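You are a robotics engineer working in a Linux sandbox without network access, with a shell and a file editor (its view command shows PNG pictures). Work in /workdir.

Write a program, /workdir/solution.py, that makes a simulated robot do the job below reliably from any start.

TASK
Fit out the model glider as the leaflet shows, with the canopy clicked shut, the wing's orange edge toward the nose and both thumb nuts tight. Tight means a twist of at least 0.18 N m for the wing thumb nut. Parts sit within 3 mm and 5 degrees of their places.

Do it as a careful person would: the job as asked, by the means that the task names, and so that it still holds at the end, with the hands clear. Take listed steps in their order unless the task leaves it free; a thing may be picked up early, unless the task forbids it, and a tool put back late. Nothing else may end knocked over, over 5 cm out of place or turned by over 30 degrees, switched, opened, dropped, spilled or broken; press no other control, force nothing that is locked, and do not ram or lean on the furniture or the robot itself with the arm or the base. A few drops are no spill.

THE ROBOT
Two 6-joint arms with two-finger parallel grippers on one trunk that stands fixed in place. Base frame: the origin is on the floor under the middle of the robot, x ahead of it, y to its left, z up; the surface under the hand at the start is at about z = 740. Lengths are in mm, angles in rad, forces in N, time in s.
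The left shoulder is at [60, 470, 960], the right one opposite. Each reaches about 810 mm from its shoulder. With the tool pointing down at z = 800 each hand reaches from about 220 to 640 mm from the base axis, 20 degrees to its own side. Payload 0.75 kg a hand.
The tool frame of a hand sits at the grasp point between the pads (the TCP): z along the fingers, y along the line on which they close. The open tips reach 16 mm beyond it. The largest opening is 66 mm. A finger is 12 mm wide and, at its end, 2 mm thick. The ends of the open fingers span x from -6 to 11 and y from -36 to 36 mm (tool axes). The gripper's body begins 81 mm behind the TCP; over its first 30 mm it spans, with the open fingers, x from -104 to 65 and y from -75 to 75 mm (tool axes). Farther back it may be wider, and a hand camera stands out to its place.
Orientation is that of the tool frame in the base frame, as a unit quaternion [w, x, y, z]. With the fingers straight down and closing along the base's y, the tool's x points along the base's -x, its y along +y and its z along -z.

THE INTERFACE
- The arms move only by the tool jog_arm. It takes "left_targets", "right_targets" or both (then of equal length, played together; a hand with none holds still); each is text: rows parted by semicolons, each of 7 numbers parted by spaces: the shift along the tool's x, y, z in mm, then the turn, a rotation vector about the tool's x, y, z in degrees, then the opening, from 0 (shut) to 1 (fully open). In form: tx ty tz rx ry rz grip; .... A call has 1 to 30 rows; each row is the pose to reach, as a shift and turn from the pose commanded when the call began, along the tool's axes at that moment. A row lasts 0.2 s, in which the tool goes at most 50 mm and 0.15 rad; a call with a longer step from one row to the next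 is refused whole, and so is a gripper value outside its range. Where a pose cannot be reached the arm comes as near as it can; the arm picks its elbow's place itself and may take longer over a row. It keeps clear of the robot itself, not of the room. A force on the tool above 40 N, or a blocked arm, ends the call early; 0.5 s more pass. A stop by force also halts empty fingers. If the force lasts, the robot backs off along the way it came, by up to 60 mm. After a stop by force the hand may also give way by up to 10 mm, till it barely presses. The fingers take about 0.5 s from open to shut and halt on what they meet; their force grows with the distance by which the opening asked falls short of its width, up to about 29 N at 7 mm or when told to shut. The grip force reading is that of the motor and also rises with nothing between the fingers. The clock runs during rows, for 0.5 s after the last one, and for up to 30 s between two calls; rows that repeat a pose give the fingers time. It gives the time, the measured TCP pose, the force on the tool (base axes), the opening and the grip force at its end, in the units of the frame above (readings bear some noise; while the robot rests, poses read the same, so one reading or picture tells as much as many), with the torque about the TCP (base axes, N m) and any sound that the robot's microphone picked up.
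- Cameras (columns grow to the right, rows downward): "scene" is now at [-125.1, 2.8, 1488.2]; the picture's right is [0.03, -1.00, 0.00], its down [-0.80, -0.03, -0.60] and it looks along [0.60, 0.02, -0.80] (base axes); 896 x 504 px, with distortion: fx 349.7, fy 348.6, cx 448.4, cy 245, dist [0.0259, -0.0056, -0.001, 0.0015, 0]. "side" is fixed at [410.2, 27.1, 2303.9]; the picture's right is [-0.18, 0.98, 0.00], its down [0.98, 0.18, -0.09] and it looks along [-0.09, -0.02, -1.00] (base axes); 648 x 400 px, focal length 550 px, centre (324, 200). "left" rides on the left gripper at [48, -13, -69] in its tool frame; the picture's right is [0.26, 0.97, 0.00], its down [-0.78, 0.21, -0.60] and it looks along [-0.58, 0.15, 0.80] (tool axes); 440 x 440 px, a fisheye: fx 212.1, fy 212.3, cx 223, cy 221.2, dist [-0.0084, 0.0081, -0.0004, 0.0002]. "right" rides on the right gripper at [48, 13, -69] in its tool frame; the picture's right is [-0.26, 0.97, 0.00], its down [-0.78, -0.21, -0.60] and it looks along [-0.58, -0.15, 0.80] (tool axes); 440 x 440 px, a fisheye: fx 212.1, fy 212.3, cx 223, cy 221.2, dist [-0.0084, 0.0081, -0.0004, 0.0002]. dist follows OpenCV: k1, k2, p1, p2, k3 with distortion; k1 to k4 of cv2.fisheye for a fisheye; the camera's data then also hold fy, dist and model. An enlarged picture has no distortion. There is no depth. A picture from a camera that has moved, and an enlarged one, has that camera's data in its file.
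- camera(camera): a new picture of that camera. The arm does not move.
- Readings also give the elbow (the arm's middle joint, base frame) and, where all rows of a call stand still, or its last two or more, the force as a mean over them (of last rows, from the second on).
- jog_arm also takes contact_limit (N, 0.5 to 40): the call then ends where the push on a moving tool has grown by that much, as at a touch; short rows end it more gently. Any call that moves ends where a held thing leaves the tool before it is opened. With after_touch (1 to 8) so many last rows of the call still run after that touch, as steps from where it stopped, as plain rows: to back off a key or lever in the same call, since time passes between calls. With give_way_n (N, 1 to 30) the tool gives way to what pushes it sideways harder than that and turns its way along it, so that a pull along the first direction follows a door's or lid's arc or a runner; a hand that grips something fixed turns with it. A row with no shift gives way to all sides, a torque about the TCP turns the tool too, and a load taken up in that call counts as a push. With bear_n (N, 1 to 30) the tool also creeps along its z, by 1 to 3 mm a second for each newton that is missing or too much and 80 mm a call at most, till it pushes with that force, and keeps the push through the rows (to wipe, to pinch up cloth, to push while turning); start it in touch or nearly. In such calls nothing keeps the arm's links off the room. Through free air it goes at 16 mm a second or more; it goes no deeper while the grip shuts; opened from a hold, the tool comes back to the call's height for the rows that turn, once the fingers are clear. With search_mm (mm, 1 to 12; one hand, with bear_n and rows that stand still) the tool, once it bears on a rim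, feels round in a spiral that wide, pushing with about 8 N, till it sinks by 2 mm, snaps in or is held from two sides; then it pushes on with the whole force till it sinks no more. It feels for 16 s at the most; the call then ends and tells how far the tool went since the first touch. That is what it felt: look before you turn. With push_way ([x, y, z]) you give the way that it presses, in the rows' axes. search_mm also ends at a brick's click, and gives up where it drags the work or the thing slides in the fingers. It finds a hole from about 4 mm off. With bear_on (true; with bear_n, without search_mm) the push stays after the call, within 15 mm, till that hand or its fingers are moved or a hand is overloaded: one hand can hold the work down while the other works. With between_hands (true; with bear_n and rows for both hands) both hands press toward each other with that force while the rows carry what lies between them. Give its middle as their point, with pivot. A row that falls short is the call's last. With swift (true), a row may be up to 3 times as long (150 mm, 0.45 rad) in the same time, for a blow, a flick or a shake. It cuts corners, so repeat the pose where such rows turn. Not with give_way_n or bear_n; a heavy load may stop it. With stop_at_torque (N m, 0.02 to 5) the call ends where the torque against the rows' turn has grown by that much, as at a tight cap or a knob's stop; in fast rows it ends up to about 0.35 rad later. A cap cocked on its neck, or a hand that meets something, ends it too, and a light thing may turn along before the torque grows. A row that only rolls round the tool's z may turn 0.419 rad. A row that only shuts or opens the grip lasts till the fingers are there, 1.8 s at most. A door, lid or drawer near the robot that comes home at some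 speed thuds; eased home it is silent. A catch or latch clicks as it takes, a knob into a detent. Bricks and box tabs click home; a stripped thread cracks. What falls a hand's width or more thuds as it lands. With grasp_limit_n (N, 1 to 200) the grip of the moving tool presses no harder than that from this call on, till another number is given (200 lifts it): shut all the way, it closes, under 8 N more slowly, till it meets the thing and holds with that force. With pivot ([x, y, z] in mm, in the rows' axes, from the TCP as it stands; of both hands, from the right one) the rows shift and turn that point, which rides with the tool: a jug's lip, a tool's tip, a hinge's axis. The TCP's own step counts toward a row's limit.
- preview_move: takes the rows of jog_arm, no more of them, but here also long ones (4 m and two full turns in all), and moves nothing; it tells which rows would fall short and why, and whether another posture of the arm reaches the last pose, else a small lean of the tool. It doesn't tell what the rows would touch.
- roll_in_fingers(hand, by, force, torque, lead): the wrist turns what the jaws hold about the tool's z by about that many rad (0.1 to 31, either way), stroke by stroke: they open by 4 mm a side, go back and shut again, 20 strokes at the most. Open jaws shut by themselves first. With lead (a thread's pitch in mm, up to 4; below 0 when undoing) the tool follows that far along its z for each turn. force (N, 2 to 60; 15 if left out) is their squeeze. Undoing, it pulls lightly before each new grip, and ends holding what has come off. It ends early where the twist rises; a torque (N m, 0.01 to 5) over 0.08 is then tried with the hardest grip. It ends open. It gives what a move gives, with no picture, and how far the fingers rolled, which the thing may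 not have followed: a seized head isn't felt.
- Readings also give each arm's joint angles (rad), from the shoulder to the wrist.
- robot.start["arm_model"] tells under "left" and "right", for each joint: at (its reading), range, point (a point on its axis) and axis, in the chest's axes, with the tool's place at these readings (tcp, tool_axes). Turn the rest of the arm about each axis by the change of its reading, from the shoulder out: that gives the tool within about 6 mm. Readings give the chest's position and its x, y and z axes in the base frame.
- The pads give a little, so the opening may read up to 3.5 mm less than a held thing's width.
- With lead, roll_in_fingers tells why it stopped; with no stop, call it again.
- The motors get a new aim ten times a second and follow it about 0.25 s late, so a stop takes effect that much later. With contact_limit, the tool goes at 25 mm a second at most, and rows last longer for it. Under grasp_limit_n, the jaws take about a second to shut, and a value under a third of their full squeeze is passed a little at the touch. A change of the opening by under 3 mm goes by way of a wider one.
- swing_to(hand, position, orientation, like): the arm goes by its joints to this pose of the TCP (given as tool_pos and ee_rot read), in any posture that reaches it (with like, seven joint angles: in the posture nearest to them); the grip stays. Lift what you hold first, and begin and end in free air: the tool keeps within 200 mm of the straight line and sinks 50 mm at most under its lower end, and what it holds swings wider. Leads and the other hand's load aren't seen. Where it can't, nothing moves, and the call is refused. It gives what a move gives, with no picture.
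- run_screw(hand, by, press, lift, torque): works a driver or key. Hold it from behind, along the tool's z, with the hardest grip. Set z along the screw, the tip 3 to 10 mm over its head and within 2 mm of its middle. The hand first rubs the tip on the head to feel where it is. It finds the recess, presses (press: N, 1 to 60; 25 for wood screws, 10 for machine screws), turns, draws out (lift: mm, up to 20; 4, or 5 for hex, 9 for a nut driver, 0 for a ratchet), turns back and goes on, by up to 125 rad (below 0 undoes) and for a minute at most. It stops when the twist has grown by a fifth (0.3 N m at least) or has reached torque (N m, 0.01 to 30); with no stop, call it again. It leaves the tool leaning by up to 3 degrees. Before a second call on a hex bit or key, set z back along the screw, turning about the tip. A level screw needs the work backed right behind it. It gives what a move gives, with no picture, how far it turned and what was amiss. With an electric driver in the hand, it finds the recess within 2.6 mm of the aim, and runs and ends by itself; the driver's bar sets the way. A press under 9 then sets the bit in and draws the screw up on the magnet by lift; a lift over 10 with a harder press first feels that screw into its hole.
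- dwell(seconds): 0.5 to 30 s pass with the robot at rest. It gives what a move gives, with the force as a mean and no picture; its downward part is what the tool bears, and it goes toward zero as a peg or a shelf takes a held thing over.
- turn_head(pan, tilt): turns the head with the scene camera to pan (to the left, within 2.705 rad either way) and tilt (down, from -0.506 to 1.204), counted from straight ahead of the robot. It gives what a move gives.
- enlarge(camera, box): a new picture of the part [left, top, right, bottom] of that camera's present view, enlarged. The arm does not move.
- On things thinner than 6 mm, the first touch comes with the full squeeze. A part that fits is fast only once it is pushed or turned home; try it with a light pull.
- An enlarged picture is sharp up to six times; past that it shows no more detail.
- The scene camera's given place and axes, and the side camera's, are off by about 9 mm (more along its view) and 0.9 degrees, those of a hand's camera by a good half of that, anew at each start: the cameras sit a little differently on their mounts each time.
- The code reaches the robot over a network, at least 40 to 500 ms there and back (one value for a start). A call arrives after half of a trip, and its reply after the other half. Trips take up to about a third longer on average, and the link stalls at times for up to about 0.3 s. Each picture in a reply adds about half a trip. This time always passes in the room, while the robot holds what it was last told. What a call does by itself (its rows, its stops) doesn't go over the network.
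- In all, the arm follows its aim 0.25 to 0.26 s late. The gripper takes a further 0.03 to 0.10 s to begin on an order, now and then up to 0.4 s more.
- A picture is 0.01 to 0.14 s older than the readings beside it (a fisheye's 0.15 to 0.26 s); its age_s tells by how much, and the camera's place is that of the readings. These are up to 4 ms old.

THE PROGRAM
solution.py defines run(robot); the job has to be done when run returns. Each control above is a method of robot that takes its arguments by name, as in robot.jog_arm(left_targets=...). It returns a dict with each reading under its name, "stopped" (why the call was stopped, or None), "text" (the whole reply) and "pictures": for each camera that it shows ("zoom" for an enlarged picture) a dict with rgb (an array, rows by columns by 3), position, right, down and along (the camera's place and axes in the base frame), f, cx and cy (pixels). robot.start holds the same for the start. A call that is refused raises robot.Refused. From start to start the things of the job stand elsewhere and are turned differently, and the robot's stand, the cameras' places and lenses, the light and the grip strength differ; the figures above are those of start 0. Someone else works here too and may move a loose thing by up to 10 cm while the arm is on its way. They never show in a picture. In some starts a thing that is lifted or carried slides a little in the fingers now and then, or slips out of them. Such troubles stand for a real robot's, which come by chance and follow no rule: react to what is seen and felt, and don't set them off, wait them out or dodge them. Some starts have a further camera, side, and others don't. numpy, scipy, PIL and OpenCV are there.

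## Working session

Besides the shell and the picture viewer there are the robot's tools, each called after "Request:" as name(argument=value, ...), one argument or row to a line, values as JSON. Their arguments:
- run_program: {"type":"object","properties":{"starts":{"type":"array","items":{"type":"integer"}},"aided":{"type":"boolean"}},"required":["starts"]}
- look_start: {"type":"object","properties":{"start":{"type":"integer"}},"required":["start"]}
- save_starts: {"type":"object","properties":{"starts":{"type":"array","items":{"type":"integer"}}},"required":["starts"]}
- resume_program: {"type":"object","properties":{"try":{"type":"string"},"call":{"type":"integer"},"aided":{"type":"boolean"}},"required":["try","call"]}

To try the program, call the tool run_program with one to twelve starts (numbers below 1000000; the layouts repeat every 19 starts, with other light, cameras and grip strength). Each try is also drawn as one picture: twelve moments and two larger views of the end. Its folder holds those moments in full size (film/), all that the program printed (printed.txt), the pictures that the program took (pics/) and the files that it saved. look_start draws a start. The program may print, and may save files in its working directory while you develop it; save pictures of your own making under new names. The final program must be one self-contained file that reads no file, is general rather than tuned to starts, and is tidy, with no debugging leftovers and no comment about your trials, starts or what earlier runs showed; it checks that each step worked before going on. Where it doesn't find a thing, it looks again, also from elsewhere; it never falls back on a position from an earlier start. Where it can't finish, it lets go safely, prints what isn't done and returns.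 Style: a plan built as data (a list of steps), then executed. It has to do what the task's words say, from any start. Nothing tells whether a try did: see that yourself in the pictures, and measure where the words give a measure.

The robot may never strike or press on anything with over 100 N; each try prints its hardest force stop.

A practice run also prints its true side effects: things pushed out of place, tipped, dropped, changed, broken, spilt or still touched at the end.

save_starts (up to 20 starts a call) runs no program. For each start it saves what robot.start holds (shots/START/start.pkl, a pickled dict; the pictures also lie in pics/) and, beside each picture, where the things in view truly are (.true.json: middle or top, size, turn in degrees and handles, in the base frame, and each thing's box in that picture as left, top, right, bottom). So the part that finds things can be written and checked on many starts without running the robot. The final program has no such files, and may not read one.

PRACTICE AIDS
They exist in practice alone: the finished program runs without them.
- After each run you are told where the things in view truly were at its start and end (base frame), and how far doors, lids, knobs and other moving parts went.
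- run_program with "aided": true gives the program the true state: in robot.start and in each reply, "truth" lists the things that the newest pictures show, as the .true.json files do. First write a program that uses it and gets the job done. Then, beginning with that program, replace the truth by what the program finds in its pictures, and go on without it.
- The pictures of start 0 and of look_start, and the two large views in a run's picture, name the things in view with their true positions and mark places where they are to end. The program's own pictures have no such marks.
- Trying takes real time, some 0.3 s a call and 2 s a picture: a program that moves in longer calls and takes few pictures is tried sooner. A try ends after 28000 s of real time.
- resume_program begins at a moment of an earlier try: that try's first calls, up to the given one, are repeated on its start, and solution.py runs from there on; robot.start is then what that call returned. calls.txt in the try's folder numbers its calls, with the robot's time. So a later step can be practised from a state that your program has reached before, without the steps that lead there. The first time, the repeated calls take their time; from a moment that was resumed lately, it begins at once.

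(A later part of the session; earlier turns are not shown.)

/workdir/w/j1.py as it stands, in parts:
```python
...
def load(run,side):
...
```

```bash
cd /workdir && cat src/a_geometry.py src/b_models.py
```

```text
"""Fits out the model glider as the leaflet shows.

The kit, its parts and the grippers are described as convex solids. Fitting their edges to the
pictures tells where the parts lie, how they sit in the fingers and where the hands truly are.
Lengths are in mm. The kit frame has its origin in the middle of the board's top, x away from the
robot, y toward the glider's nose and z up.
"""
import itertools
import re
from collections import defaultdict, namedtuple

import cv2
import numpy as np
from scipy.linalg import block_diag
from scipy.spatial import ConvexHull, KDTree
from scipy.spatial.transform import Rotation

X, Y, Z = np.eye(3)
DEG = np.pi / 180


# ---------------------------------------------------------------- rigid motions

def skew(v):
    return np.array([[0, -v[2], v[1]], [v[2], 0, -v[0]], [-v[1], v[0], 0.0]])


def rotation(vector):
    return cv2.Rodrigues(np.asarray(vector, float))[0]


def rotvec(R):
    return Rotation.from_matrix(R[:3, :3]).as_rotvec()


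def pose(R=None, p=(0, 0, 0)):
    T = np.eye(4)
    if R is not None:
        T[:3, :3] = R[:3, :3]
    T[:3, 3] = p
    return T


def shift(*p):
    return pose(None, np.ravel(p))


def turn(axis, angle):
    return pose(rotation(np.asarray(axis, float) * angle))


def inverse(T):
    return pose(T[:3, :3].T, -T[:3, :3].T @ T[:3, 3])


def apply(T, points):
    return np.asarray(points, float) @ T[:3, :3].T + T[:3, 3]


def nudge(T, twist):
    """T shifted by twist[:3] and turned about its own origin by twist[3:], in the outer axes."""
    return pose(rotation(twist[3:]) @ T[:3, :3], T[:3, 3] + twist[:3])


def twist_between(A, B):
    """The twist that nudges A onto B."""
    return np.r_[B[:3, 3] - A[:3, 3], rotvec(B[:3, :3] @ A[:3, :3].T)]


def raised(T, by):
    return shift(0, 0, by) @ T


def levelled(T):
    """The pose on the board that has the place and the heading of another."""
    return shift(*T[:2, 3], 0) @ turn(Z, np.arctan2(T[1, 0], T[0, 0]))


def unit(v):
    return v / np.maximum(np.linalg.norm(v, axis=-1, keepdims=True), 1e-12)


def angle_between(a, b):
    return float(np.arccos(np.clip(unit(a) @ unit(b), -1, 1)))


def swing_onto(a, b):
    """The least rotation that takes direction a to direction b."""
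    axis = np.cross(a, b)
    if np.linalg.norm(axis) < 1e-9:
        axis = np.cross(a, np.eye(3)[np.argmin(np.abs(a))])
    return rotation(unit(axis) * angle_between(a, b))


def wrap(angle, period=2 * np.pi):
    return (angle + period / 2) % period - period / 2


# ---------------------------------------------------------------- solids

def rounded(corners, radius, steps=3):
    """Outline of a convex polygon (anticlockwise) with its corners rounded."""
    corners = np.asarray(corners, float)
    radii = np.broadcast_to(radius, len(corners))
    outline = []
    for before, here, after, r in zip(np.roll(corners, 1, 0), corners, np.roll(corners, -1, 0), radii):
        a, b = unit(here - before), unit(after - here)
        start = np.arctan2(-a[0], a[1])
        bend = wrap(np.arctan2(-b[0], b[1]) - start)
        centre = here + unit(b - a) * r / np.cos(bend / 2)
        angles = start + bend * np.linspace(0, 1, steps + 1 if r else 1)
        outline += list(centre + r * np.c_[np.cos(angles), np.sin(angles)])
    return np.array(outline)


def inset(outline, by):
    a = unit(outline - np.roll(outline, 1, 0))
    b = np.roll(a, -1, 0)
    inward = np.c_[-(a + b)[:, 1], (a + b)[:, 0]] / (1 + (a * b).sum(1, keepdims=True))
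    return outline + by * inward


def slab(outline, z0, z1, below=0.0, above=0.0):
    """Corners of a prism whose lower and upper edges are rounded."""
    def levels(z, r, inward):
        angles = np.array([0, 0.5, 1] if r else [0]) * np.pi / 2
        return [(z + inward * r * (1 - np.sin(t)), r * (1 - np.cos(t))) for t in angles]
    outline = np.asarray(outline, float)
    return np.vstack([np.c_[inset(outline, by), np.full(len(outline), z)]
                      for z, by in levels(z0, below, 1) + levels(z1, above, -1)])


def rectangle(x0, x1, y0, y1):
    return np.array([(x0, y0), (x1, y0), (x1, y1), (x0, y1)], float)


def box(x0, x1, y0, y1, z0, z1, radius=0.0):
    if not radius:
        return slab(rectangle(x0, x1, y0, y1), z0, z1)
    return slab(rounded(rectangle(x0, x1, y0, y1), radius * 1.01, 2), z0, z1, radius, radius)


def lathe(profile, at=(0, 0, 0), axis=Z, sides=20):
    """Corners of a convex body of revolution, from (height, radius) pairs."""
    angles = np.arange(sides) * 2 * np.pi / sides
    points = np.vstack([np.c_[r * np.cos(angles), r * np.sin(angles), np.full(sides, h)] for h, r in profile])
    return points @ swing_onto(Z, axis).T + at


def disc(at, radius):
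    return lathe([(-0.3, radius), (0.05, radius)], at, sides=16)


class Solid:
    """A convex solid of one material."""

    def __init__(self, material, corners):
        self.material = material
        self.corners = np.asarray(corners, float)
        self.hull = ConvexHull(self.corners)
        self.planes = self.hull.equations[np.unique(self.hull.equations.round(4) + 0.0, axis=0, return_index=True)[1]]
        self.middle = (self.corners.min(0) + self.corners.max(0)) / 2
        self.radius = np.linalg.norm(self.corners - self.middle, axis=1).max()

    def top(self, T, x, y):
        """The solid's height over points of the level plane when it is at a pose; very low beside it."""
        planes = self.planes @ inverse(T)
        rise = np.where(np.abs(planes[:, 2]) < 1e-4, 1e-4, planes[:, 2])
        level = -(x[..., None] * planes[:, 0] + y[..., None] * planes[:, 1] + planes[:, 3]) / rise
        top, bottom = level[..., rise > 0].min(-1), level[..., rise < 0].max(-1)
        return np.where(top >= bottom, top, -1e3)

    def edges(self):
        """Yields both ends of each edge and the normals of the faces beside it."""
        normals = self.hull.equations[:, :3]
        for face, (ends, others) in enumerate(zip(self.hull.simplices, self.hull.neighbors)):
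            for k, other in enumerate(others):
                if face < other and normals[face] @ normals[other] < 0.99999:
                    yield ends[k - 1], ends[k - 2], normals[face], normals[other]


class Shape:
    """A rigid set of solids, with its edges cut into short pieces. In truth they are rounded by the fillet."""

    def __init__(self, *solids, fillet=0.0):
        self.fillet = fillet
        self.solids = [Solid(material, corners) for material, corners in solids]
        self.corners = np.vstack([s.corners for s in self.solids])
        self.middles = np.array([s.middle for s in self.solids])
        self.radii = np.array([s.radius for s in self.solids])
        pieces, normals, first = [], [], 0
        for number, solid in enumerate(self.solids):
            for i, j, one, other in solid.edges():
                count = int(np.linalg.norm(solid.corners[i] - solid.corners[j]) / 15) + 1
                for k in range(count):
                    pieces.append((number, first + i, first + j, k / count, (k + 1) / count))
                    normals.append((one, other))
            first += len(solid.corners)
        pieces = np.array(pieces)
        self.edge_solid = pieces[:, 0].astype(int)
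        self.edge_ends = pieces[:, 1:3].astype(int)
        self.edge_span = pieces[:, 3:]
        self.edge_normals = np.array(normals)
        self.edge_sharp = (self.edge_normals[:, 0] * self.edge_normals[:, 1]).sum(1) < np.cos(55 * DEG)

    def along_edges(self, pieces, fraction):
        a, b = self.corners[self.edge_ends[pieces].T]
        low, high = self.edge_span[pieces].T
        return a + (b - a) * (low + (high - low) * fraction)[:, None]

    def depth_inside(self, points, margin):
        """How deep the deepest of the points lies in the shape grown by margin."""
        deepest = 0.0
        near = np.linalg.norm(points[:, None] - self.middles, axis=2) < self.radii + margin
        for k in np.flatnonzero(near.any(0)):
            planes = self.solids[k].planes
            deepest = max(deepest, margin - (points[near[:, k]] @ planes[:, :3].T + planes[:, 3]).max(1).min())
        return deepest


class Body:
    """A shape at a pose. Bodies that are only masks hide others and are not fitted themselves."""

    def __init__(self, shape, T, mask=False):
        self.shape, self.T, self.mask = shape, T, mask
# ---------------------------------------------------------------- the kit and the hands

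COLOURS = dict(wood=(200, 160, 100), table=(150, 143, 136), white=(220, 215, 205), grey=(70, 70, 70),
               mat=(48, 47, 46), black=(35, 33, 32), hole=(25, 22, 20), finger=(22, 20, 18), orange=(205, 90, 30),
               red=(170, 35, 30), blue=(55, 85, 160), green=(50, 120, 65), gold=(200, 165, 75), steel=(128, 124, 116))
FISHEYE_FIELD = 1.06
TABLE_HEIGHT = 740
BOARD_HALF = np.array([135, 430])
BOARD_THICKNESS = 12

TABLE = Shape(("table", box(-222, 500, -535, 740, -40, -BOARD_THICKNESS - 0.02)),
              ("mat", box(-195, 163, -200, 177, -20, -BOARD_THICKNESS - 0.01)))
BOARD = Shape(
    ("wood", box(-135, 135, -429.5, 429.5, -BOARD_THICKNESS, 0, 1.5)),
    *[("black", box(-128, -72, y - 5, y + 5, 0, 10, 1)) for y in (-110, 110)],
    *[("black", box(x - 5, x + 5, -295, -245, 0, 10, 1)) for x in (0, 80)],
    ("grey", box(-110, -70, -410, -310, 0, 10)),
    *[("hole", disc((-90, y, 10), 5.1)) for y in (-390, -330)],
    ("black", box(75, 105, 310, 322, 0, 50, 1.5)),
    ("steel", lathe([(322, 5.5), (344, 5.5)], (90, 0, 34), Y, 12)))

# The platform that the robot stands on, in the base frame.
PLATFORM = Shape(("grey", box(-400, 174, -600, 600, TABLE_HEIGHT, 835)))

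DECK = 75
AXIS = 57.7


def below_deck(corners):
    return np.minimum(corners, (np.inf, np.inf, DECK - 0.3))


FUSELAGE = Shape(
    ("grey", box(-45, 45, -70, 110, 0, 14, 1.5)),
    ("black", box(-6, 6, -5, 50, 14, 40, 1)),
    ("white", below_deck(lathe([(-30, 23.8), (153.5, 23.8), (172, 16.1)], (0, 0, AXIS), Y, 32))),
    ("white", below_deck(np.vstack([lathe([(-30, 23)], (0, 0, AXIS), Y), lathe([(-84, 10)], (0, 0, 63), Y)]))),
    ("white", np.vstack([lathe([(-84, 10)], (0, 0, 63), Y), lathe([(-180, 8)], (0, 0, 64), Y)])),
    ("steel", lathe([(172, 6), (195, 6), (196, 5)], (0, 0, AXIS), Y)),
    ("white", box(-21.5, 21.5, 30, 152, DECK - 8, DECK - 0.2)),
    *[("white", box(x, x + 3, 41, 148, DECK - 0.2, 82.8)) for x in (-16.5, 13.5)],
    *[("white", box(-13.5, 13.5, y, y + 3, DECK - 0.2, 82.8)) for y in (41, 73, 117, 145)],
    ("white", box(-46, 46, -34, 24, 69, DECK, 1.5)),
    *[("steel", lathe([(DECK, 3), (98, 3), (99, 2)], (x, -5, 0), sides=12)) for x in (-30, 30)],
    ("white", box(-14, 14, -178, -128, 68, DECK, 1.5)),
    *[("steel", lathe([(DECK, 2.5), (94, 2.5), (95, 1.5)], (0, y, 0), sides=12)) for y in (-165, -141)])

WING = Shape(
    ("white", slab(rounded([(-60, -28.2), (60, -28.2), (180, -12.3), (180, 28), (-180, 28), (-180, -12.3)],
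                           [0, 0, 11.6, 18.8, 18.8, 11.6]), 0, 9, 2.9, 2.9)),
    ("orange", box(-157.5, 157.5, 19, 28.3, -0.3, 9.3, 2)),
    *[("orange", box(x, x + 24, -15, 21, 8, 9.2)) for x in (-132, 108)],
    *[("hole", disc((x, 0, 9), 3.3)) for x in (-30, 30)],
    *[("hole", disc((x, 8, 9), 4.2)) for x in (-152, 152)])
TAILPLANE = Shape(
    ("white", slab(rounded(rectangle(-65, 65, -23, 23), 11.6), 0, 8, 2.4, 2.4)),
    *[("hole", disc((0, y, z), 2.6)) for y in (-12, 12) for z in (0.25, 8)])
FIN = Shape(
    ("orange", box(-6.4, 6.4, -23, 23, 0, 13.5)),
    ("orange", slab(rounded([(-23, 12.5), (23, 12.5), (-6, 75), (-30, 75)], [0, 0, 3.6, 3.6]),
                    -3.2, 3.2, 1.5, 1.5)[:, [2, 0, 1]]))
NOSE = Shape(
    ("orange", lathe([(0, 16.1), (16.4, 16.1), (26, 15.3), (36, 12.9), (45, 8.6), (51.4, 2.8)], sides=24)),
    ("hole", disc((0, 0, 0.25), 6.3)))
CANOPY = Shape(("black", slab(rounded(rectangle(-20, 20, -57, 57), 8.5), 0, 32, 0, 7)))
NUT = Shape(
    ("red", lathe([(5, 12.9), (15, 12.9)], sides=24)),
    ("red", lathe([(0, 7), (5, 7)], sides=12)),
    *[("hole", disc((0, 0, z), 3.2)) for z in (0.25, 15)])
SENSOR = Shape(
    ("steel", lathe([(0, 3), (1, 4), (8, 4)], sides=12)),
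    ("steel", lathe([(8, 9.8), (20, 9.8)], sides=6)),
    ("steel", lathe([(20, 8), (29, 8), (30, 7)], sides=16)),
    ("green", lathe([(22, 8.15), (27.5, 8.15)], sides=16)),
    ("brass", lathe([(30, 3), (36, 3)], sides=12)))


def block(material, length):
    return Shape((material, box(-13, 13, -length / 2, length / 2, 0, 24)), fillet=1.1)


# A hand's pose is that of the point midway between its fingertips, with the tool's axes.
TIP = shift(3.6, 0, 15)


def frustum(near, far):
    """Corners between two cross-sections of a finger, each as (x0, x1, y0, y1, z) in the tool frame."""
    return np.array([(x, y, s[4]) for s in (near, far) for x in s[:2] for y in s[2:4]]) - TIP[:3, 3]


FINGER = frustum((-1.3, 8.6, 0, 1.6, 16), (-20.4, 18.5, 5.2, 24, -35))
KNUCKLE = frustum((-20.5, 18.6, 5.1, 24.1, -34), (-30, 32, 6, 29, -48)), frustum((-30, 32, 6, 29, -48), (-27, 27, 7, 29, -81))
PALM = Shape(("finger", frustum((-40, -30, -130, 130, -57), (-40, -30, -130, 130, -130))))


def finger_pair(gap, *solids):
    return Shape(*[("finger", (corners + (0, gap / 2, 0)) * (1, side, 1)) for corners in solids for side in (-1, 1)])


def skin(corners, spacing):
    """Points on the surface of a solid with eight corners that are ordered like those of a frustum."""
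    c = np.reshape(corners, (2, 2, 2, 3))
    counts = [int(np.linalg.norm(np.diff(c, axis=k), axis=-1).max() / spacing) + 2 for k in range(3)]
    grid = np.stack(np.meshgrid(*[np.linspace(0, 1, n) for n in counts], indexing="ij"), -1).reshape(-1, 3)
    a, b, d = (np.c_[1 - t, t] for t in grid[((grid == 0) | (grid == 1)).any(1)].T)
    return np.einsum("ni,nj,nk,ijkc->nc", a, b, d, c)


FINGER_SKIN = skin(frustum((-1.3, 8.6, 0, 1.6, 16), (-8.8, 12.5, 2, 10.4, -4)), 5)
SHANK_SKIN = np.vstack([skin(frustum((-8.8, 12.5, 2, 10.4, -4), (-20.4, 18.5, 5.2, 24, -35)), 10),
                        skin(KNUCKLE[1], 14)])
BODY_SKIN = np.vstack([skin(frustum((-30, 30, -75, 75, -79), (-38, 38, -75, 75, -115)), 20),
                       skin(frustum((44, 67, -24, 24, -66), (44, 69, -24, 24, -92)), 20),
                       skin(frustum((-108, -68, -23, 23, -96), (-122, -40, -23, 23, -145)), 20),
                       skin(frustum((-45, 35, -35, 35, -130), (-45, 45, -40, 40, -235)), 30)])
BACKDROP = Shape(("table", box(-900, 900, -900, 900, 150, 160)))
```

```bash
cd /workdir && cat src/e_parts.py src/l_plan.py
```

```text
# ---------------------------------------------------------------- parts and the ways to hold them

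def spins(count):
    return np.array([turn(Z, 2 * np.pi * k / count) for k in range(count)])


def half_turns(centre):
    return np.array([np.eye(4)] + [shift(centre) @ turn(axis, np.pi) @ shift(-np.array(centre)) for axis in (X, Y, Z)])


Grasp = namedtuple("Grasp", "hand width cost")


def fan(point, across, width, cost=0.0, tips=(0, 0, 0)):
    """Grasps that close along one line of a part, with the fingers coming from every side.

    The fingertips are off the point by tips, in the hand's axes.
    """
    first = np.cross(across, Z if abs(across[2]) < 0.5 else X)
    ways = [rotation(across * angle) @ first for angle in np.arange(0, 360, 7.5) * DEG]
    return [Grasp(pose(np.c_[np.cross(y, z), y, z], point) @ shift(tips), width, cost) for z in ways for y in (across, -across)]


class Kind:
    """A kind of part: its looks, its symmetries, the sides it can rest on and the ways to grasp it.

    The rests are directions in the part that may point up, each with the cost of setting it down so.
    The mix-ups are moves after which the part looks nearly the same. The leans are further directions
    that may point up when it leans on something.
    """

    def __init__(self, shape, paint, symmetries, rests, grasps, mix_ups=(), leans=()):
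        self.shape, self.paint, self.symmetries, self.rests = shape, paint, symmetries, rests
        self.round = len(symmetries) > 12
        self.centre = (shape.corners.min(0) + shape.corners.max(0)) / 2
        self.radius = np.linalg.norm(shape.corners - self.centre, axis=1).max()
        self.girth = min(np.ptp(shape.corners, axis=0).mean() / 2, 25)
        self.grain = min(self.radius, 45) / 14
        self.leans = [unit(np.array(up, float)) for up in leans]
        self.mix_ups = [shift(self.centre) @ T @ shift(-self.centre) for T in mix_ups]
        self.skin = shape.along_edges(np.arange(len(shape.edge_solid)), 0.0)
        self.skin = self.skin[np.unique((self.skin / 5).round(), axis=0, return_index=True)[1]]
        kept, seen = [], set()
        for grasp in grasps:
            if key(grasp.hand) not in seen and shape.depth_inside(apply(grasp.hand, BODY_SKIN), 5) <= 0:
                kept.append(grasp)
                seen.update(key(T) for T in symmetries @ grasp.hand)
        self.grasps = kept

    def yaws(self, up, step):
        """The headings that differ for the part when it rests with a direction up."""
        return np.arange(0, 6.28 / (self.symmetries[:, :3, :3] @ up @ up > 0.99).sum(), step)

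    def resting(self, up, yaw, x, y, floor):
        """The pose in which the part rests on a floor with its middle over a point."""
        T = turn(Z, yaw) @ pose(swing_onto(up, Z)) @ shift(-self.centre)
        return shift(x, y, floor - apply(T, self.shape.corners)[:, 2].min()) @ T

    def nearest(self, T, to):
        """Of the poses that look like T, the one that is turned least from another pose."""
        if self.round:
            return pose(swing_onto(to[:3, 2], T[:3, 2]) @ to[:3, :3], T[:3, 3])
        alike = T @ self.symmetries
        return alike[np.einsum("nij,ij->n", alike[:, :3, :3], to[:3, :3]).argmax()]

    def oddness(self, T):
        """A handicap for a pose in which the part hardly ever lies."""
        return 0.06 * (self.radius > 40 and self.symmetries[:, 2, 2].min() > 0 and T[2, 2] < 0.7)

    def differ(self, A, B, shift_mm=6.0, turn_deg=20.0):
        """Whether the part looks different at two poses."""
        twist = twist_between(self.nearest(A, B) @ shift(self.centre), B @ shift(self.centre))
        return np.linalg.norm(twist[:3]) > shift_mm or np.linalg.norm(twist[3:]) > turn_deg * DEG


def key(T):
    return tuple((T[:3].ravel() + 1e-4).round(2))


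def block_kind(paint, length):
    centre = (0, 0, 12)
    grasps = [g for across, width in ((X, 26), (Y, length), (Z, 24)) for g in fan(centre, across, width, tips=(0, 0, -1))]
    quarters = [turn(axis, 90 * DEG) for axis in (X, Y, Z)] + [turn(unit(X + Y + Z), angle * DEG) for angle in (120, 240)]
    mix_ups = {24: quarters[1:3], 28: quarters, 40: quarters[1:2]}[length]
    symmetries, rests = half_turns(centre), [(Z, 0), (X, 0), (Y, 0)]
    if length == 24:
        symmetries, rests = np.vstack([symmetries, symmetries @ shift(centre) @ quarters[0] @ shift(0, 0, -12)]), rests[:2]
    return Kind(block(paint, length), paint, symmetries, rests, grasps, mix_ups, [(0, 2, 5), (2, 0, 5), (5, 2, 0), (5, 0, 2)])


ONE = np.eye(4)[None]
KINDS = {
    "ballast": block_kind("gold", 24),
    "battery": block_kind("blue", 40),
    "logger": block_kind("green", 28),
    "canopy": Kind(CANOPY, "black", spins(2), [(Z, 0), (X, 1), (-Z, 1), (Y, 3)],
                   fan((0, 0, 15), X, 40) + fan((0, 18, 15), X, 40, 0.3) + fan((0, 0, 16), Z, 32, 0.5),
                   [turn(Y, angle * DEG) for angle in (90, 180, 270)] + [shift(0, 18, 0), shift(0, -18, 0)], [(0, 1, 7), (1, 0, 3)]),
    "nose": Kind(NOSE, "orange", spins(24), [(Z, 0), (X, 3)], fan((0, 0, 13), X, 32, tips=(0, 0, 2))),
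    "tailplane": Kind(TAILPLANE, "white", half_turns((0, 0, 4)), [(Z, 0)],
                      fan((0, 0, 4), Y, 46, tips=(0, 0, 1.5)) + fan((20, 0, 4), Y, 46, 0.4, tips=(0, 0, 1.5))),
    "fin": Kind(FIN, "orange", ONE, [(Z, 1), (X, 0), (-X, 0)],
                fan((0, 0, 6), X, 13) + fan((0, -8, 40), X, 6.5, 1.5) + fan((0, 0, 7), Y, 46, 1)),
    "wing": Kind(WING, "orange", ONE, [(Z, 0), (-Z, 9)],
                 [g for x in (0, -20, 20, -40, 40) for g in fan((x, 0, 4.5), Y, 56, (x / 35) ** 2, tips=(0, 0, 1.5))]),
    "nut": Kind(NUT, "red", spins(24), [(Z, 0), (-Z, 0), (X, 1.5)], fan((0, 0, 10), X, 25.5, tips=(0, 0, 1)), [turn(X, np.pi)], [X + Z, X - Z]),
    "sensor": Kind(SENSOR, "steel", spins(6), [(Z, 1.5), (Y, 0)],
                   fan((0, 0, 14), Y, 17, tips=(0, 0, 1)) + fan((0, 0, 15), X, 19.5, 2, tips=(0, 0, 2))
                   + fan((0, 0, 18), Z, 36, 2, tips=(0, 0, 3)) + [g for across in (X, Y) for g in fan((0, 0, 26), across, 16.3, 3, tips=(0, 0, 1.5))],
                   leans=[(0, 3, 1), (0, 3, -1), (3, 0, 1), (3, 0, -1)]),
}


# Where the kit's holders keep a part. These are the first places to look at.
HOLDERS = {"wing": shift(-100, 0, 10) @ turn(Z, 90 * DEG), "tailplane": shift(40, -270, 10),
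           "fin": shift(75, -370, 0), "nose": shift(90, 322, 34) @ turn(X, -90 * DEG)}


class Part(Body):
    """One part of the kit. Its pose is None as long as it hasn't been found."""

    def __init__(self, name, T=None):
        self.name, self.kind = name, KINDS[name]
        super().__init__(self.kind.shape, T)
        self.seat = None
        self.holder = HOLDERS.get(name)
        self.expected = name in HOLDERS
        self.last_seen = np.array([0, -330 if name in ("nut", "sensor") else 330, 0.0]) if self.holder is None else self.holder[:3, 3]

    def middle(self):
        return apply(self.T, self.kind.centre)

    def in_holder(self):
        return self.holder is not None and not self.kind.differ(self.T, self.holder)

    def lose(self, near):
        self.T, self.seat, self.last_seen = None, None, near * (1, 1, 0)


# A seat is a part's pose on the fuselage. The part slides home along its own z, over the depth. It is let go
# when it has the rest to go, or else pushed on by the overrun. The spot is where fingertips can press it
# home, in the part's frame. The props are places along the fuselage where the other hand can hold it down meanwhile.
Seat = namedtuple("Seat", "name T depth rest overrun spot props", defaults=(0, 2, None, ()))


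# ---------------------------------------------------------------- clearance

def surroundings(x, y):
    """The height to keep above at places round the board."""
    behind = x - BOARD_HALF[0]
    zones = [
        # The leaflet stands behind the board, between other people's things.
        ((behind > 70) & (np.abs(y - 28) < 270), np.minimum(1.5 * behind - 85, 270)),
        (behind > np.where(y < 0, 110, 175), 75),
        # Higher benches with tall things on them flank the table.
        ((y < -545) | (y > 745), 112),
        ((y < -635) | (y < -562) & (np.abs(x + 140) < 45), 285)]
    return np.max([np.where(zone, top, -BOARD_THICKNESS) for zone, top in zones], axis=0)


class Relief:
    """The height of everything that a hand must stay above, as maps over the kit frame."""
    CELL = 2.0
    CORNER = np.array([-560, -800])
    SIZE = np.array([500, 800])
    GROWTH = (1, 2, 6)

    def __init__(self, bodies, base):
        x, y = np.meshgrid(*[c + self.CELL * (np.arange(n) + 0.5) for c, n in zip(self.CORNER, self.SIZE)], indexing="ij")
        height = surroundings(x, y).astype(np.float32)
        ahead, left = np.moveaxis(apply(inverse(base), np.stack([x, y, 0 * x], -1))[..., :2], -1, 0)
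        from_shoulder = np.hypot(ahead - SHOULDER["left"][0], np.abs(left) - SHOULDER["left"][1])
        for region, top in ((ahead < 172, 835), (from_shoulder < 105, 850), (from_shoulder < 80, 1010)):
            height[region] = np.maximum(height[region], top + base[2, 3])
        for body in bodies:
            for solid in body.shape.solids:
                rows, columns = self.cells(apply(body.T, solid.corners))
                patch = slice(rows.min(), rows.max() + 1), slice(columns.min(), columns.max() + 1)
                height[patch] = np.maximum(height[patch], solid.top(body.T, x[patch], y[patch]))
        self.maps = [cv2.dilate(height, cv2.getStructuringElement(cv2.MORPH_ELLIPSE, (2 * n + 1,) * 2)) for n in self.GROWTH]

    def cells(self, points):
        cells = np.clip(((points[..., :2] - self.CORNER) / self.CELL).astype(int), 0, self.SIZE - 1)
        return cells[..., 0], cells[..., 1]

    def above(self, poses, points, growth):
        """For each pose, how high the lowest of the points is over the relief."""
        moved = points.astype(np.float32) @ np.swapaxes(poses[:, :3, :3], 1, 2).astype(np.float32) + poses[:, None, :3, 3].astype(np.float32)
        return (moved[..., 2] - self.maps[growth][self.cells(moved)]).min(1)

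    def clearance(self, poses, gap):
        """Room under a hand whose fingers move between the given openings, beyond what it needs."""
        def both(points):
            return np.vstack([(points + (0, g / 2, 0)) * (1, side, 1) for g in np.ravel(gap) for side in (-1, 1)])
        return np.minimum.reduce([self.above(poses, both(FINGER_SKIN), 0),
                                  self.above(poses, both(SHANK_SKIN), 1) - 1,
                                  self.above(poses, BODY_SKIN, 2) - 4])
# ---------------------------------------------------------------- the plan

SADDLE = (-5,)
CANOPY_TOP = (65, 95)

BLOCK_SEATS = [Seat(name, shift(0, y, DECK), 8, spot=(0, 0, 24)) for name, y in (("ballast", 132.5), ("battery", 96.5), ("logger", 58.5))]
CANOPY_SEAT = Seat("canopy", shift(0, 94.5, DECK), 8, overrun=9, spot=(0, 0, 32))
NOSE_SEAT = Seat("nose", shift(0, 172, AXIS) @ turn(X, -90 * DEG), 24, overrun=7, props=SADDLE)
TAILPLANE_SEAT = Seat("tailplane", shift(0, -153, DECK), 20, rest=3, overrun=0, spot=(0, 0, 8), props=CANOPY_TOP)
FIN_SEAT = Seat("fin", shift(0, -153, DECK + 8), 12, overrun=3, props=CANOPY_TOP)
WING_SEAT = Seat("wing", shift(0, -5, DECK), 24, rest=10, overrun=0, spot=(0, 0, 9))
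NUT_SEATS = [Seat("nut", shift(x, -5, DECK + 9), 15, rest=5, overrun=1) for x in (30, -30)]
SENSOR_SEATS = [Seat("sensor", shift(x, 3, DECK + 1), 8, props=CANOPY_TOP + SADDLE) for x in (152, -152)]


def recover(world):
    """Frees the hands after a step went wrong and makes sure of the glider's place."""
    for hand in world.hands.values():
        hand.relax()
        if hand.holding and hand.gap < max(2.0, 0.5 * hand.held_gap):
            hand.holding.lose(hand.pose()[:3, 3])
            hand.holding = None
        if not hand.holding:
            hand.grip(max(hand.opening, min(hand.gap + 12, FULL_GAP)))
        if hand.pose()[2, 3] < 130:
            hand.go(raised(hand.pose(), 35), step=10)
    for hand in world.hands.values():
        if hand.holding:
            make_way_for(world, hand)
            set_down(world, hand)
    world.disturb(5, 3)
    find_glider(world)


def make_room_for(world, *seats):
    clear_the_way(world, [Body(KINDS[seat.name].shape, world.seat_pose(seat)) for seat in seats])


def refit_blocks(world):
    """Takes off a canopy that wouldn't shut and sees to the blocks under it."""
    canopy = next(part for part in world.parts if part.name == "canopy")
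    if canopy.seat:
        return
    for _ in range(3):
        if canopy.T is not None and canopy.middle()[2] > AXIS:
            put_aside(world, canopy, world.relief(canopy))
    for seat in BLOCK_SEATS:
        fit_to_seat(world, seat)


def check_canopy(world):
    """Shuts the canopy again if it has been heard to spring open."""
    if not canopy_is_shut(world):
        fit_to_seat(world, CANOPY_SEAT)


def withdraw(world):
    """Opens the hands, putting down what they hold, and takes them clear of the work."""
    for hand in world.hands.values():
        if hand.holding:
            set_down(world, hand)
        if hand.calibration:
            park(world, hand)


# The remedy is run before a step is tried again. The job goes on without a step that is only a help.
Step = namedtuple("Step", "title skill arguments remedy only_a_help", defaults=((), None, False))

PLAN = [
    Step("find the kit", find_kit),
    Step("see where the parts lie", survey),
    *[Step(f"put the {seat.name} in its pocket", fit_to_seat, (seat,)) for seat in BLOCK_SEATS],
    Step("click the canopy shut", fit_to_seat, (CANOPY_SEAT,), refit_blocks),
    Step("push the nose onto its peg", fit_to_seat, (NOSE_SEAT,)),
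    Step("see that the canopy is still shut", check_canopy, (), refit_blocks),
    Step("make room for tail and wing", make_room_for, (TAILPLANE_SEAT, FIN_SEAT, WING_SEAT), only_a_help=True),
    Step("put the tailplane on its pins", fit_to_seat, (TAILPLANE_SEAT,)),
    Step("push the fin on", fit_to_seat, (FIN_SEAT,)),
    Step("put the wing on its studs", fit_to_seat, (WING_SEAT,)),
    Step("bring the far wing within reach", bring_within_reach, (NUT_SEATS[:1], SENSOR_SEATS[:1]), only_a_help=True),
    Step("put the far thumb nut on", fit_to_seat, (NUT_SEATS[0],)),
    Step("tighten the far thumb nut", tighten, (NUT_SEATS[0],)),
    Step("put the near thumb nut on", fit_to_seat, (NUT_SEATS[1],)),
    Step("tighten the near thumb nut", tighten, (NUT_SEATS[1],)),
    Step("put the far wingtip sensor in", fit_to_seat, (SENSOR_SEATS[0],)),
    Step("put the near wingtip sensor in", fit_to_seat, (SENSOR_SEATS[1],)),
    Step("put the glider back where it stood", put_glider_back),
    *[Step(f"see that the {seat.name} has stayed in place", fit_to_seat, (seat,))
      for seat in (NOSE_SEAT, CANOPY_SEAT, FIN_SEAT, *SENSOR_SEATS)],
    Step("take the hands clear", withdraw),
]
ATTEMPTS = 4


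def attempt(world, skill, *arguments):
    """Runs a skill. Returns what went wrong, if anything did."""
    try:
        skill(world, *arguments)
    except Exception as trouble:
        return str(trouble) or type(trouble).__name__
    return None


def carry_out(world, step):
    """Tries a step till it works, tidying up after each failure. Returns the last trouble if it never does."""
    for number in range(ATTEMPTS):
        if number and step.remedy and attempt(world, step.remedy):
            attempt(world, recover)
        trouble = attempt(world, step.skill, *step.arguments)
        if not trouble:
            break
        print(f"Couldn't {step.title}: {trouble}.")
        if world.base is not None:
            attempt(world, recover)
    return trouble


def run(robot):
    world = World(robot)
    for number, step in enumerate(PLAN):
        if carry_out(world, step) and not step.only_a_help:
            if world.glider_home is not None:
                attempt(world, put_glider_back)
            attempt(world, withdraw)
            print("Not done: " + "; ".join(left.title for left in PLAN[number:-1]) + ".")
            return
    print("The glider is fitted out.")
```

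```bash
cd /workdir && python3 - <<'E'
import json,glob
for k in range(19):
    f=sorted(glob.glob(f'shots/{k}/pics/*scene*.true.json'))
    d=json.load(open(f[0]))
    items=d if isinstance(d,list) else d.get('things',d)
    for t in items:
        if t['name'] in('nose ballast','model battery','flight logger'):
            print(k,{a:b for a,b in t.items() if a not in('box',)})
E
```

```text
0 {'name': 'nose ballast', 'centre': [270.0, 368.0, 764.0], 'size': [24.0, 26.0, 24.0], 'yaw': -4.0, 'tilt': 0, 'foot_top_z': [752.0, 776.0]}
0 {'name': 'model battery', 'centre': [305.0, 275.0, 764.0], 'size': [40.0, 26.0, 24.0], 'yaw': -90.0, 'tilt': 0, 'foot_top_z': [752.0, 776.0]}
0 {'name': 'flight logger', 'centre': [257.0, 415.0, 752.0], 'size': [28.0, 26.0, 24.0], 'yaw': -2.0, 'tilt': 0, 'foot_top_z': [740.0, 764.0]}
1 {'name': 'nose ballast', 'centre': [658.0, 332.0, 753.0], 'size': [24.0, 26.0, 24.0], 'yaw': -57.0, 'tilt': 90, 'foot_top_z': [740.0, 766.0]}
1 {'name': 'model battery', 'centre': [363.0, 319.0, 764.0], 'size': [40.0, 26.0, 24.0], 'yaw': -3.0, 'tilt': 0, 'foot_top_z': [752.0, 776.0]}
1 {'name': 'flight logger', 'centre': [491.0, 239.0, 764.0], 'size': [28.0, 26.0, 24.0], 'yaw': 102.0, 'tilt': 0, 'foot_top_z': [752.0, 776.0]}
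2 {'name': 'nose ballast', 'centre': [407.0, 318.0, 764.0], 'size': [24.0, 26.0, 24.0], 'yaw': 119.0, 'tilt': 0, 'foot_top_z': [752.0, 776.0]}
2 {'name': 'model battery', 'centre': [522.0, 307.0, 753.0], 'size': [40.0, 26.0, 24.0], 'yaw': 79.0, 'tilt': 90, 'foot_top_z': [740.0, 766.0]}
2 {'name': 'flight logger', 'centre': [265.0, 370.0, 752.0], 'size': [28.0, 26.0, 24.0], 'yaw': -21.0, 'tilt': 0, 'foot_top_z': [740.0, 764.0]}
3 {'name': 'nose ballast', 'centre': [447.0, 376.0, 752.0], 'size': [24.0, 26.0, 24.0], 'yaw': 65.0, 'tilt': 0, 'foot_top_z': [740.0, 764.0]}
3 {'name': 'model battery', 'centre': [477.0, 289.0, 764.0], 'size': [40.0, 26.0, 24.0], 'yaw': -156.0, 'tilt': 0, 'foot_top_z': [752.0, 776.0]}
3 {'name': 'flight logger', 'centre': [355.0, 150.0, 764.0], 'size': [28.0, 26.0, 24.0], 'yaw': -90.0, 'tilt': 0, 'foot_top_z': [752.0, 776.0]}
4 {'name': 'nose ballast', 'centre': [293.0, 411.0, 753.0], 'size': [24.0, 26.0, 24.0], 'yaw': -166.0, 'tilt': 90, 'foot_top_z': [740.0, 766.0]}
4 {'name': 'model battery', 'centre': [305.0, 275.0, 764.0], 'size': [40.0, 26.0, 24.0], 'yaw': -90.0, 'tilt': 0, 'foot_top_z': [752.0, 776.0]}
4 {'name': 'flight logger', 'centre': [305.0, 200.0, 764.0], 'size': [28.0, 26.0, 24.0], 'yaw': -90.0, 'tilt': 0, 'foot_top_z': [752.0, 776.0]}
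5 {'name': 'nose ballast', 'centre': [473.0, 383.0, 764.0], 'size': [24.0, 26.0, 24.0], 'yaw': 12.0, 'tilt': 0, 'foot_top_z': [752.0, 776.0]}
5 {'name': 'model battery', 'centre': [594.0, 400.0, 759.0], 'size': [40.0, 26.0, 24.0], 'yaw': 130.0, 'tilt': 21, 'foot_top_z': [739.0, 779.0]}
5 {'name': 'flight logger', 'centre': [412.0, 309.0, 764.0], 'size': [28.0, 26.0, 24.0], 'yaw': -112.0, 'tilt': 0, 'foot_top_z': [752.0, 776.0]}
6 {'name': 'nose ballast', 'centre': [425.0, 374.0, 764.0], 'size': [24.0, 26.0, 24.0], 'yaw': -47.0, 'tilt': 0, 'foot_top_z': [752.0, 776.0]}
6 {'name': 'model battery', 'centre': [239.0, 304.0, 758.0], 'size': [40.0, 26.0, 24.0], 'yaw': 27.0, 'tilt': 17, 'foot_top_z': [740.0, 777.0]}
6 {'name': 'flight logger', 'centre': [296.0, 417.0, 753.0], 'size': [28.0, 26.0, 24.0], 'yaw': 171.0, 'tilt': 90, 'foot_top_z': [740.0, 766.0]}
7 {'name': 'nose ballast', 'centre': [420.0, 330.0, 764.0], 'size': [24.0, 26.0, 24.0], 'yaw': -144.0, 'tilt': 0, 'foot_top_z': [752.0, 776.0]}
7 {'name': 'model battery', 'centre': [286.0, 365.0, 753.0], 'size': [40.0, 26.0, 24.0], 'yaw': -19.0, 'tilt': 90, 'foot_top_z': [740.0, 766.0]}
7 {'name': 'flight logger', 'centre': [478.0, 306.0, 764.0], 'size': [28.0, 26.0, 24.0], 'yaw': 83.0, 'tilt': 0, 'foot_top_z': [752.0, 776.0]}
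8 {'name': 'nose ballast', 'centre': [264.0, 341.0, 764.0], 'size': [24.0, 26.0, 24.0], 'yaw': 175.0, 'tilt': 0, 'foot_top_z': [752.0, 776.0]}
8 {'name': 'model battery', 'centre': [262.0, 422.0, 764.0], 'size': [40.0, 26.0, 24.0], 'yaw': 100.0, 'tilt': 0, 'foot_top_z': [752.0, 776.0]}
8 {'name': 'flight logger', 'centre': [365.0, 359.0, 764.0], 'size': [28.0, 26.0, 24.0], 'yaw': -100.0, 'tilt': 0, 'foot_top_z': [752.0, 776.0]}
9 {'name': 'nose ballast', 'centre': [414.0, 514.0, 752.0], 'size': [24.0, 26.0, 24.0], 'yaw': 165.0, 'tilt': 0, 'foot_top_z': [740.0, 764.0]}
9 {'name': 'model battery', 'centre': [467.0, 408.0, 764.0], 'size': [40.0, 26.0, 24.0], 'yaw': 61.0, 'tilt': 0, 'foot_top_z': [752.0, 776.0]}
9 {'name': 'flight logger', 'centre': [371.0, 390.0, 764.0], 'size': [28.0, 26.0, 24.0], 'yaw': 107.0, 'tilt': 0, 'foot_top_z': [752.0, 776.0]}
10 {'name': 'nose ballast', 'centre': [385.0, 462.0, 764.0], 'size': [24.0, 26.0, 24.0], 'yaw': -7.0, 'tilt': 0, 'foot_top_z': [752.0, 776.0]}
10 {'name': 'model battery', 'centre': [284.0, 468.0, 764.0], 'size': [40.0, 26.0, 24.0], 'yaw': -45.0, 'tilt': 0, 'foot_top_z': [752.0, 776.0]}
10 {'name': 'flight logger', 'centre': [416.0, 288.0, 764.0], 'size': [28.0, 26.0, 24.0], 'yaw': -158.0, 'tilt': 0, 'foot_top_z': [752.0, 776.0]}
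11 {'name': 'nose ballast', 'centre': [382.0, 381.0, 752.0], 'size': [24.0, 26.0, 24.0], 'yaw': -98.0, 'tilt': 0, 'foot_top_z': [740.0, 764.0]}
11 {'name': 'model battery', 'centre': [413.0, 247.0, 764.0], 'size': [40.0, 26.0, 24.0], 'yaw': -122.0, 'tilt': 0, 'foot_top_z': [752.0, 776.0]}
11 {'name': 'flight logger', 'centre': [333.0, 362.0, 752.0], 'size': [28.0, 26.0, 24.0], 'yaw': 160.0, 'tilt': 0, 'foot_top_z': [740.0, 764.0]}
12 {'name': 'nose ballast', 'centre': [328.0, 377.0, 752.0], 'size': [24.0, 26.0, 24.0], 'yaw': 135.0, 'tilt': 0, 'foot_top_z': [740.0, 764.0]}
12 {'name': 'model battery', 'centre': [193.0, 249.0, 758.0], 'size': [40.0, 26.0, 24.0], 'yaw': 4.0, 'tilt': 22, 'foot_top_z': [740.0, 777.0]}
12 {'name': 'flight logger', 'centre': [255.0, 150.0, 764.0], 'size': [28.0, 26.0, 24.0], 'yaw': -90.0, 'tilt': 0, 'foot_top_z': [752.0, 776.0]}
13 {'name': 'nose ballast', 'centre': [451.0, 356.0, 764.0], 'size': [24.0, 26.0, 24.0], 'yaw': 108.0, 'tilt': 0, 'foot_top_z': [752.0, 776.0]}
13 {'name': 'model battery', 'centre': [417.0, 300.0, 764.0], 'size': [40.0, 26.0, 24.0], 'yaw': 147.0, 'tilt': 0, 'foot_top_z': [752.0, 776.0]}
13 {'name': 'flight logger', 'centre': [305.0, 200.0, 764.0], 'size': [28.0, 26.0, 24.0], 'yaw': -90.0, 'tilt': 0, 'foot_top_z': [752.0, 776.0]}
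14 {'name': 'nose ballast', 'centre': [363.0, 419.0, 764.0], 'size': [24.0, 26.0, 24.0], 'yaw': -176.0, 'tilt': 0, 'foot_top_z': [752.0, 776.0]}
14 {'name': 'model battery', 'centre': [477.0, 349.0, 764.0], 'size': [40.0, 26.0, 24.0], 'yaw': -175.0, 'tilt': 0, 'foot_top_z': [752.0, 776.0]}
14 {'name': 'flight logger', 'centre': [531.0, 323.0, 764.0], 'size': [28.0, 26.0, 24.0], 'yaw': -92.0, 'tilt': 0, 'foot_top_z': [752.0, 776.0]}
15 {'name': 'nose ballast', 'centre': [276.0, 436.0, 752.0], 'size': [24.0, 26.0, 24.0], 'yaw': 14.0, 'tilt': 0, 'foot_top_z': [740.0, 764.0]}
15 {'name': 'model battery', 'centre': [284.0, 298.0, 764.0], 'size': [40.0, 26.0, 24.0], 'yaw': -161.0, 'tilt': 0, 'foot_top_z': [752.0, 776.0]}
15 {'name': 'flight logger', 'centre': [270.0, 403.0, 754.0], 'size': [28.0, 26.0, 24.0], 'yaw': 157.0, 'tilt': 90, 'foot_top_z': [740.0, 768.0]}
16 {'name': 'nose ballast', 'centre': [374.0, 515.0, 752.0], 'size': [24.0, 26.0, 24.0], 'yaw': 141.0, 'tilt': 0, 'foot_top_z': [740.0, 764.0]}
16 {'name': 'model battery', 'centre': [484.0, 520.0, 753.0], 'size': [40.0, 26.0, 24.0], 'yaw': -170.0, 'tilt': 90, 'foot_top_z': [740.0, 766.0]}
16 {'name': 'flight logger', 'centre': [293.0, 488.0, 752.0], 'size': [28.0, 26.0, 24.0], 'yaw': 11.0, 'tilt': 0, 'foot_top_z': [740.0, 764.0]}
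17 {'name': 'nose ballast', 'centre': [335.0, 362.0, 764.0], 'size': [24.0, 26.0, 24.0], 'yaw': -166.0, 'tilt': 0, 'foot_top_z': [752.0, 776.0]}
17 {'name': 'model battery', 'centre': [389.0, 326.0, 764.0], 'size': [40.0, 26.0, 24.0], 'yaw': -83.0, 'tilt': 0, 'foot_top_z': [752.0, 776.0]}
17 {'name': 'flight logger', 'centre': [417.0, 414.0, 753.0], 'size': [28.0, 26.0, 24.0], 'yaw': 138.0, 'tilt': 90, 'foot_top_z': [740.0, 766.0]}
18 {'name': 'nose ballast', 'centre': [335.0, 330.0, 764.0], 'size': [24.0, 26.0, 24.0], 'yaw': 25.0, 'tilt': 0, 'foot_top_z': [752.0, 776.0]}
18 {'name': 'model battery', 'centre': [213.0, 252.0, 764.0], 'size': [40.0, 26.0, 24.0], 'yaw': -32.0, 'tilt': 0, 'foot_top_z': [752.0, 776.0]}
18 {'name': 'flight logger', 'centre': [255.0, 150.0, 764.0], 'size': [28.0, 26.0, 24.0], 'yaw': -90.0, 'tilt': 0, 'foot_top_z': [752.0, 776.0]}
```

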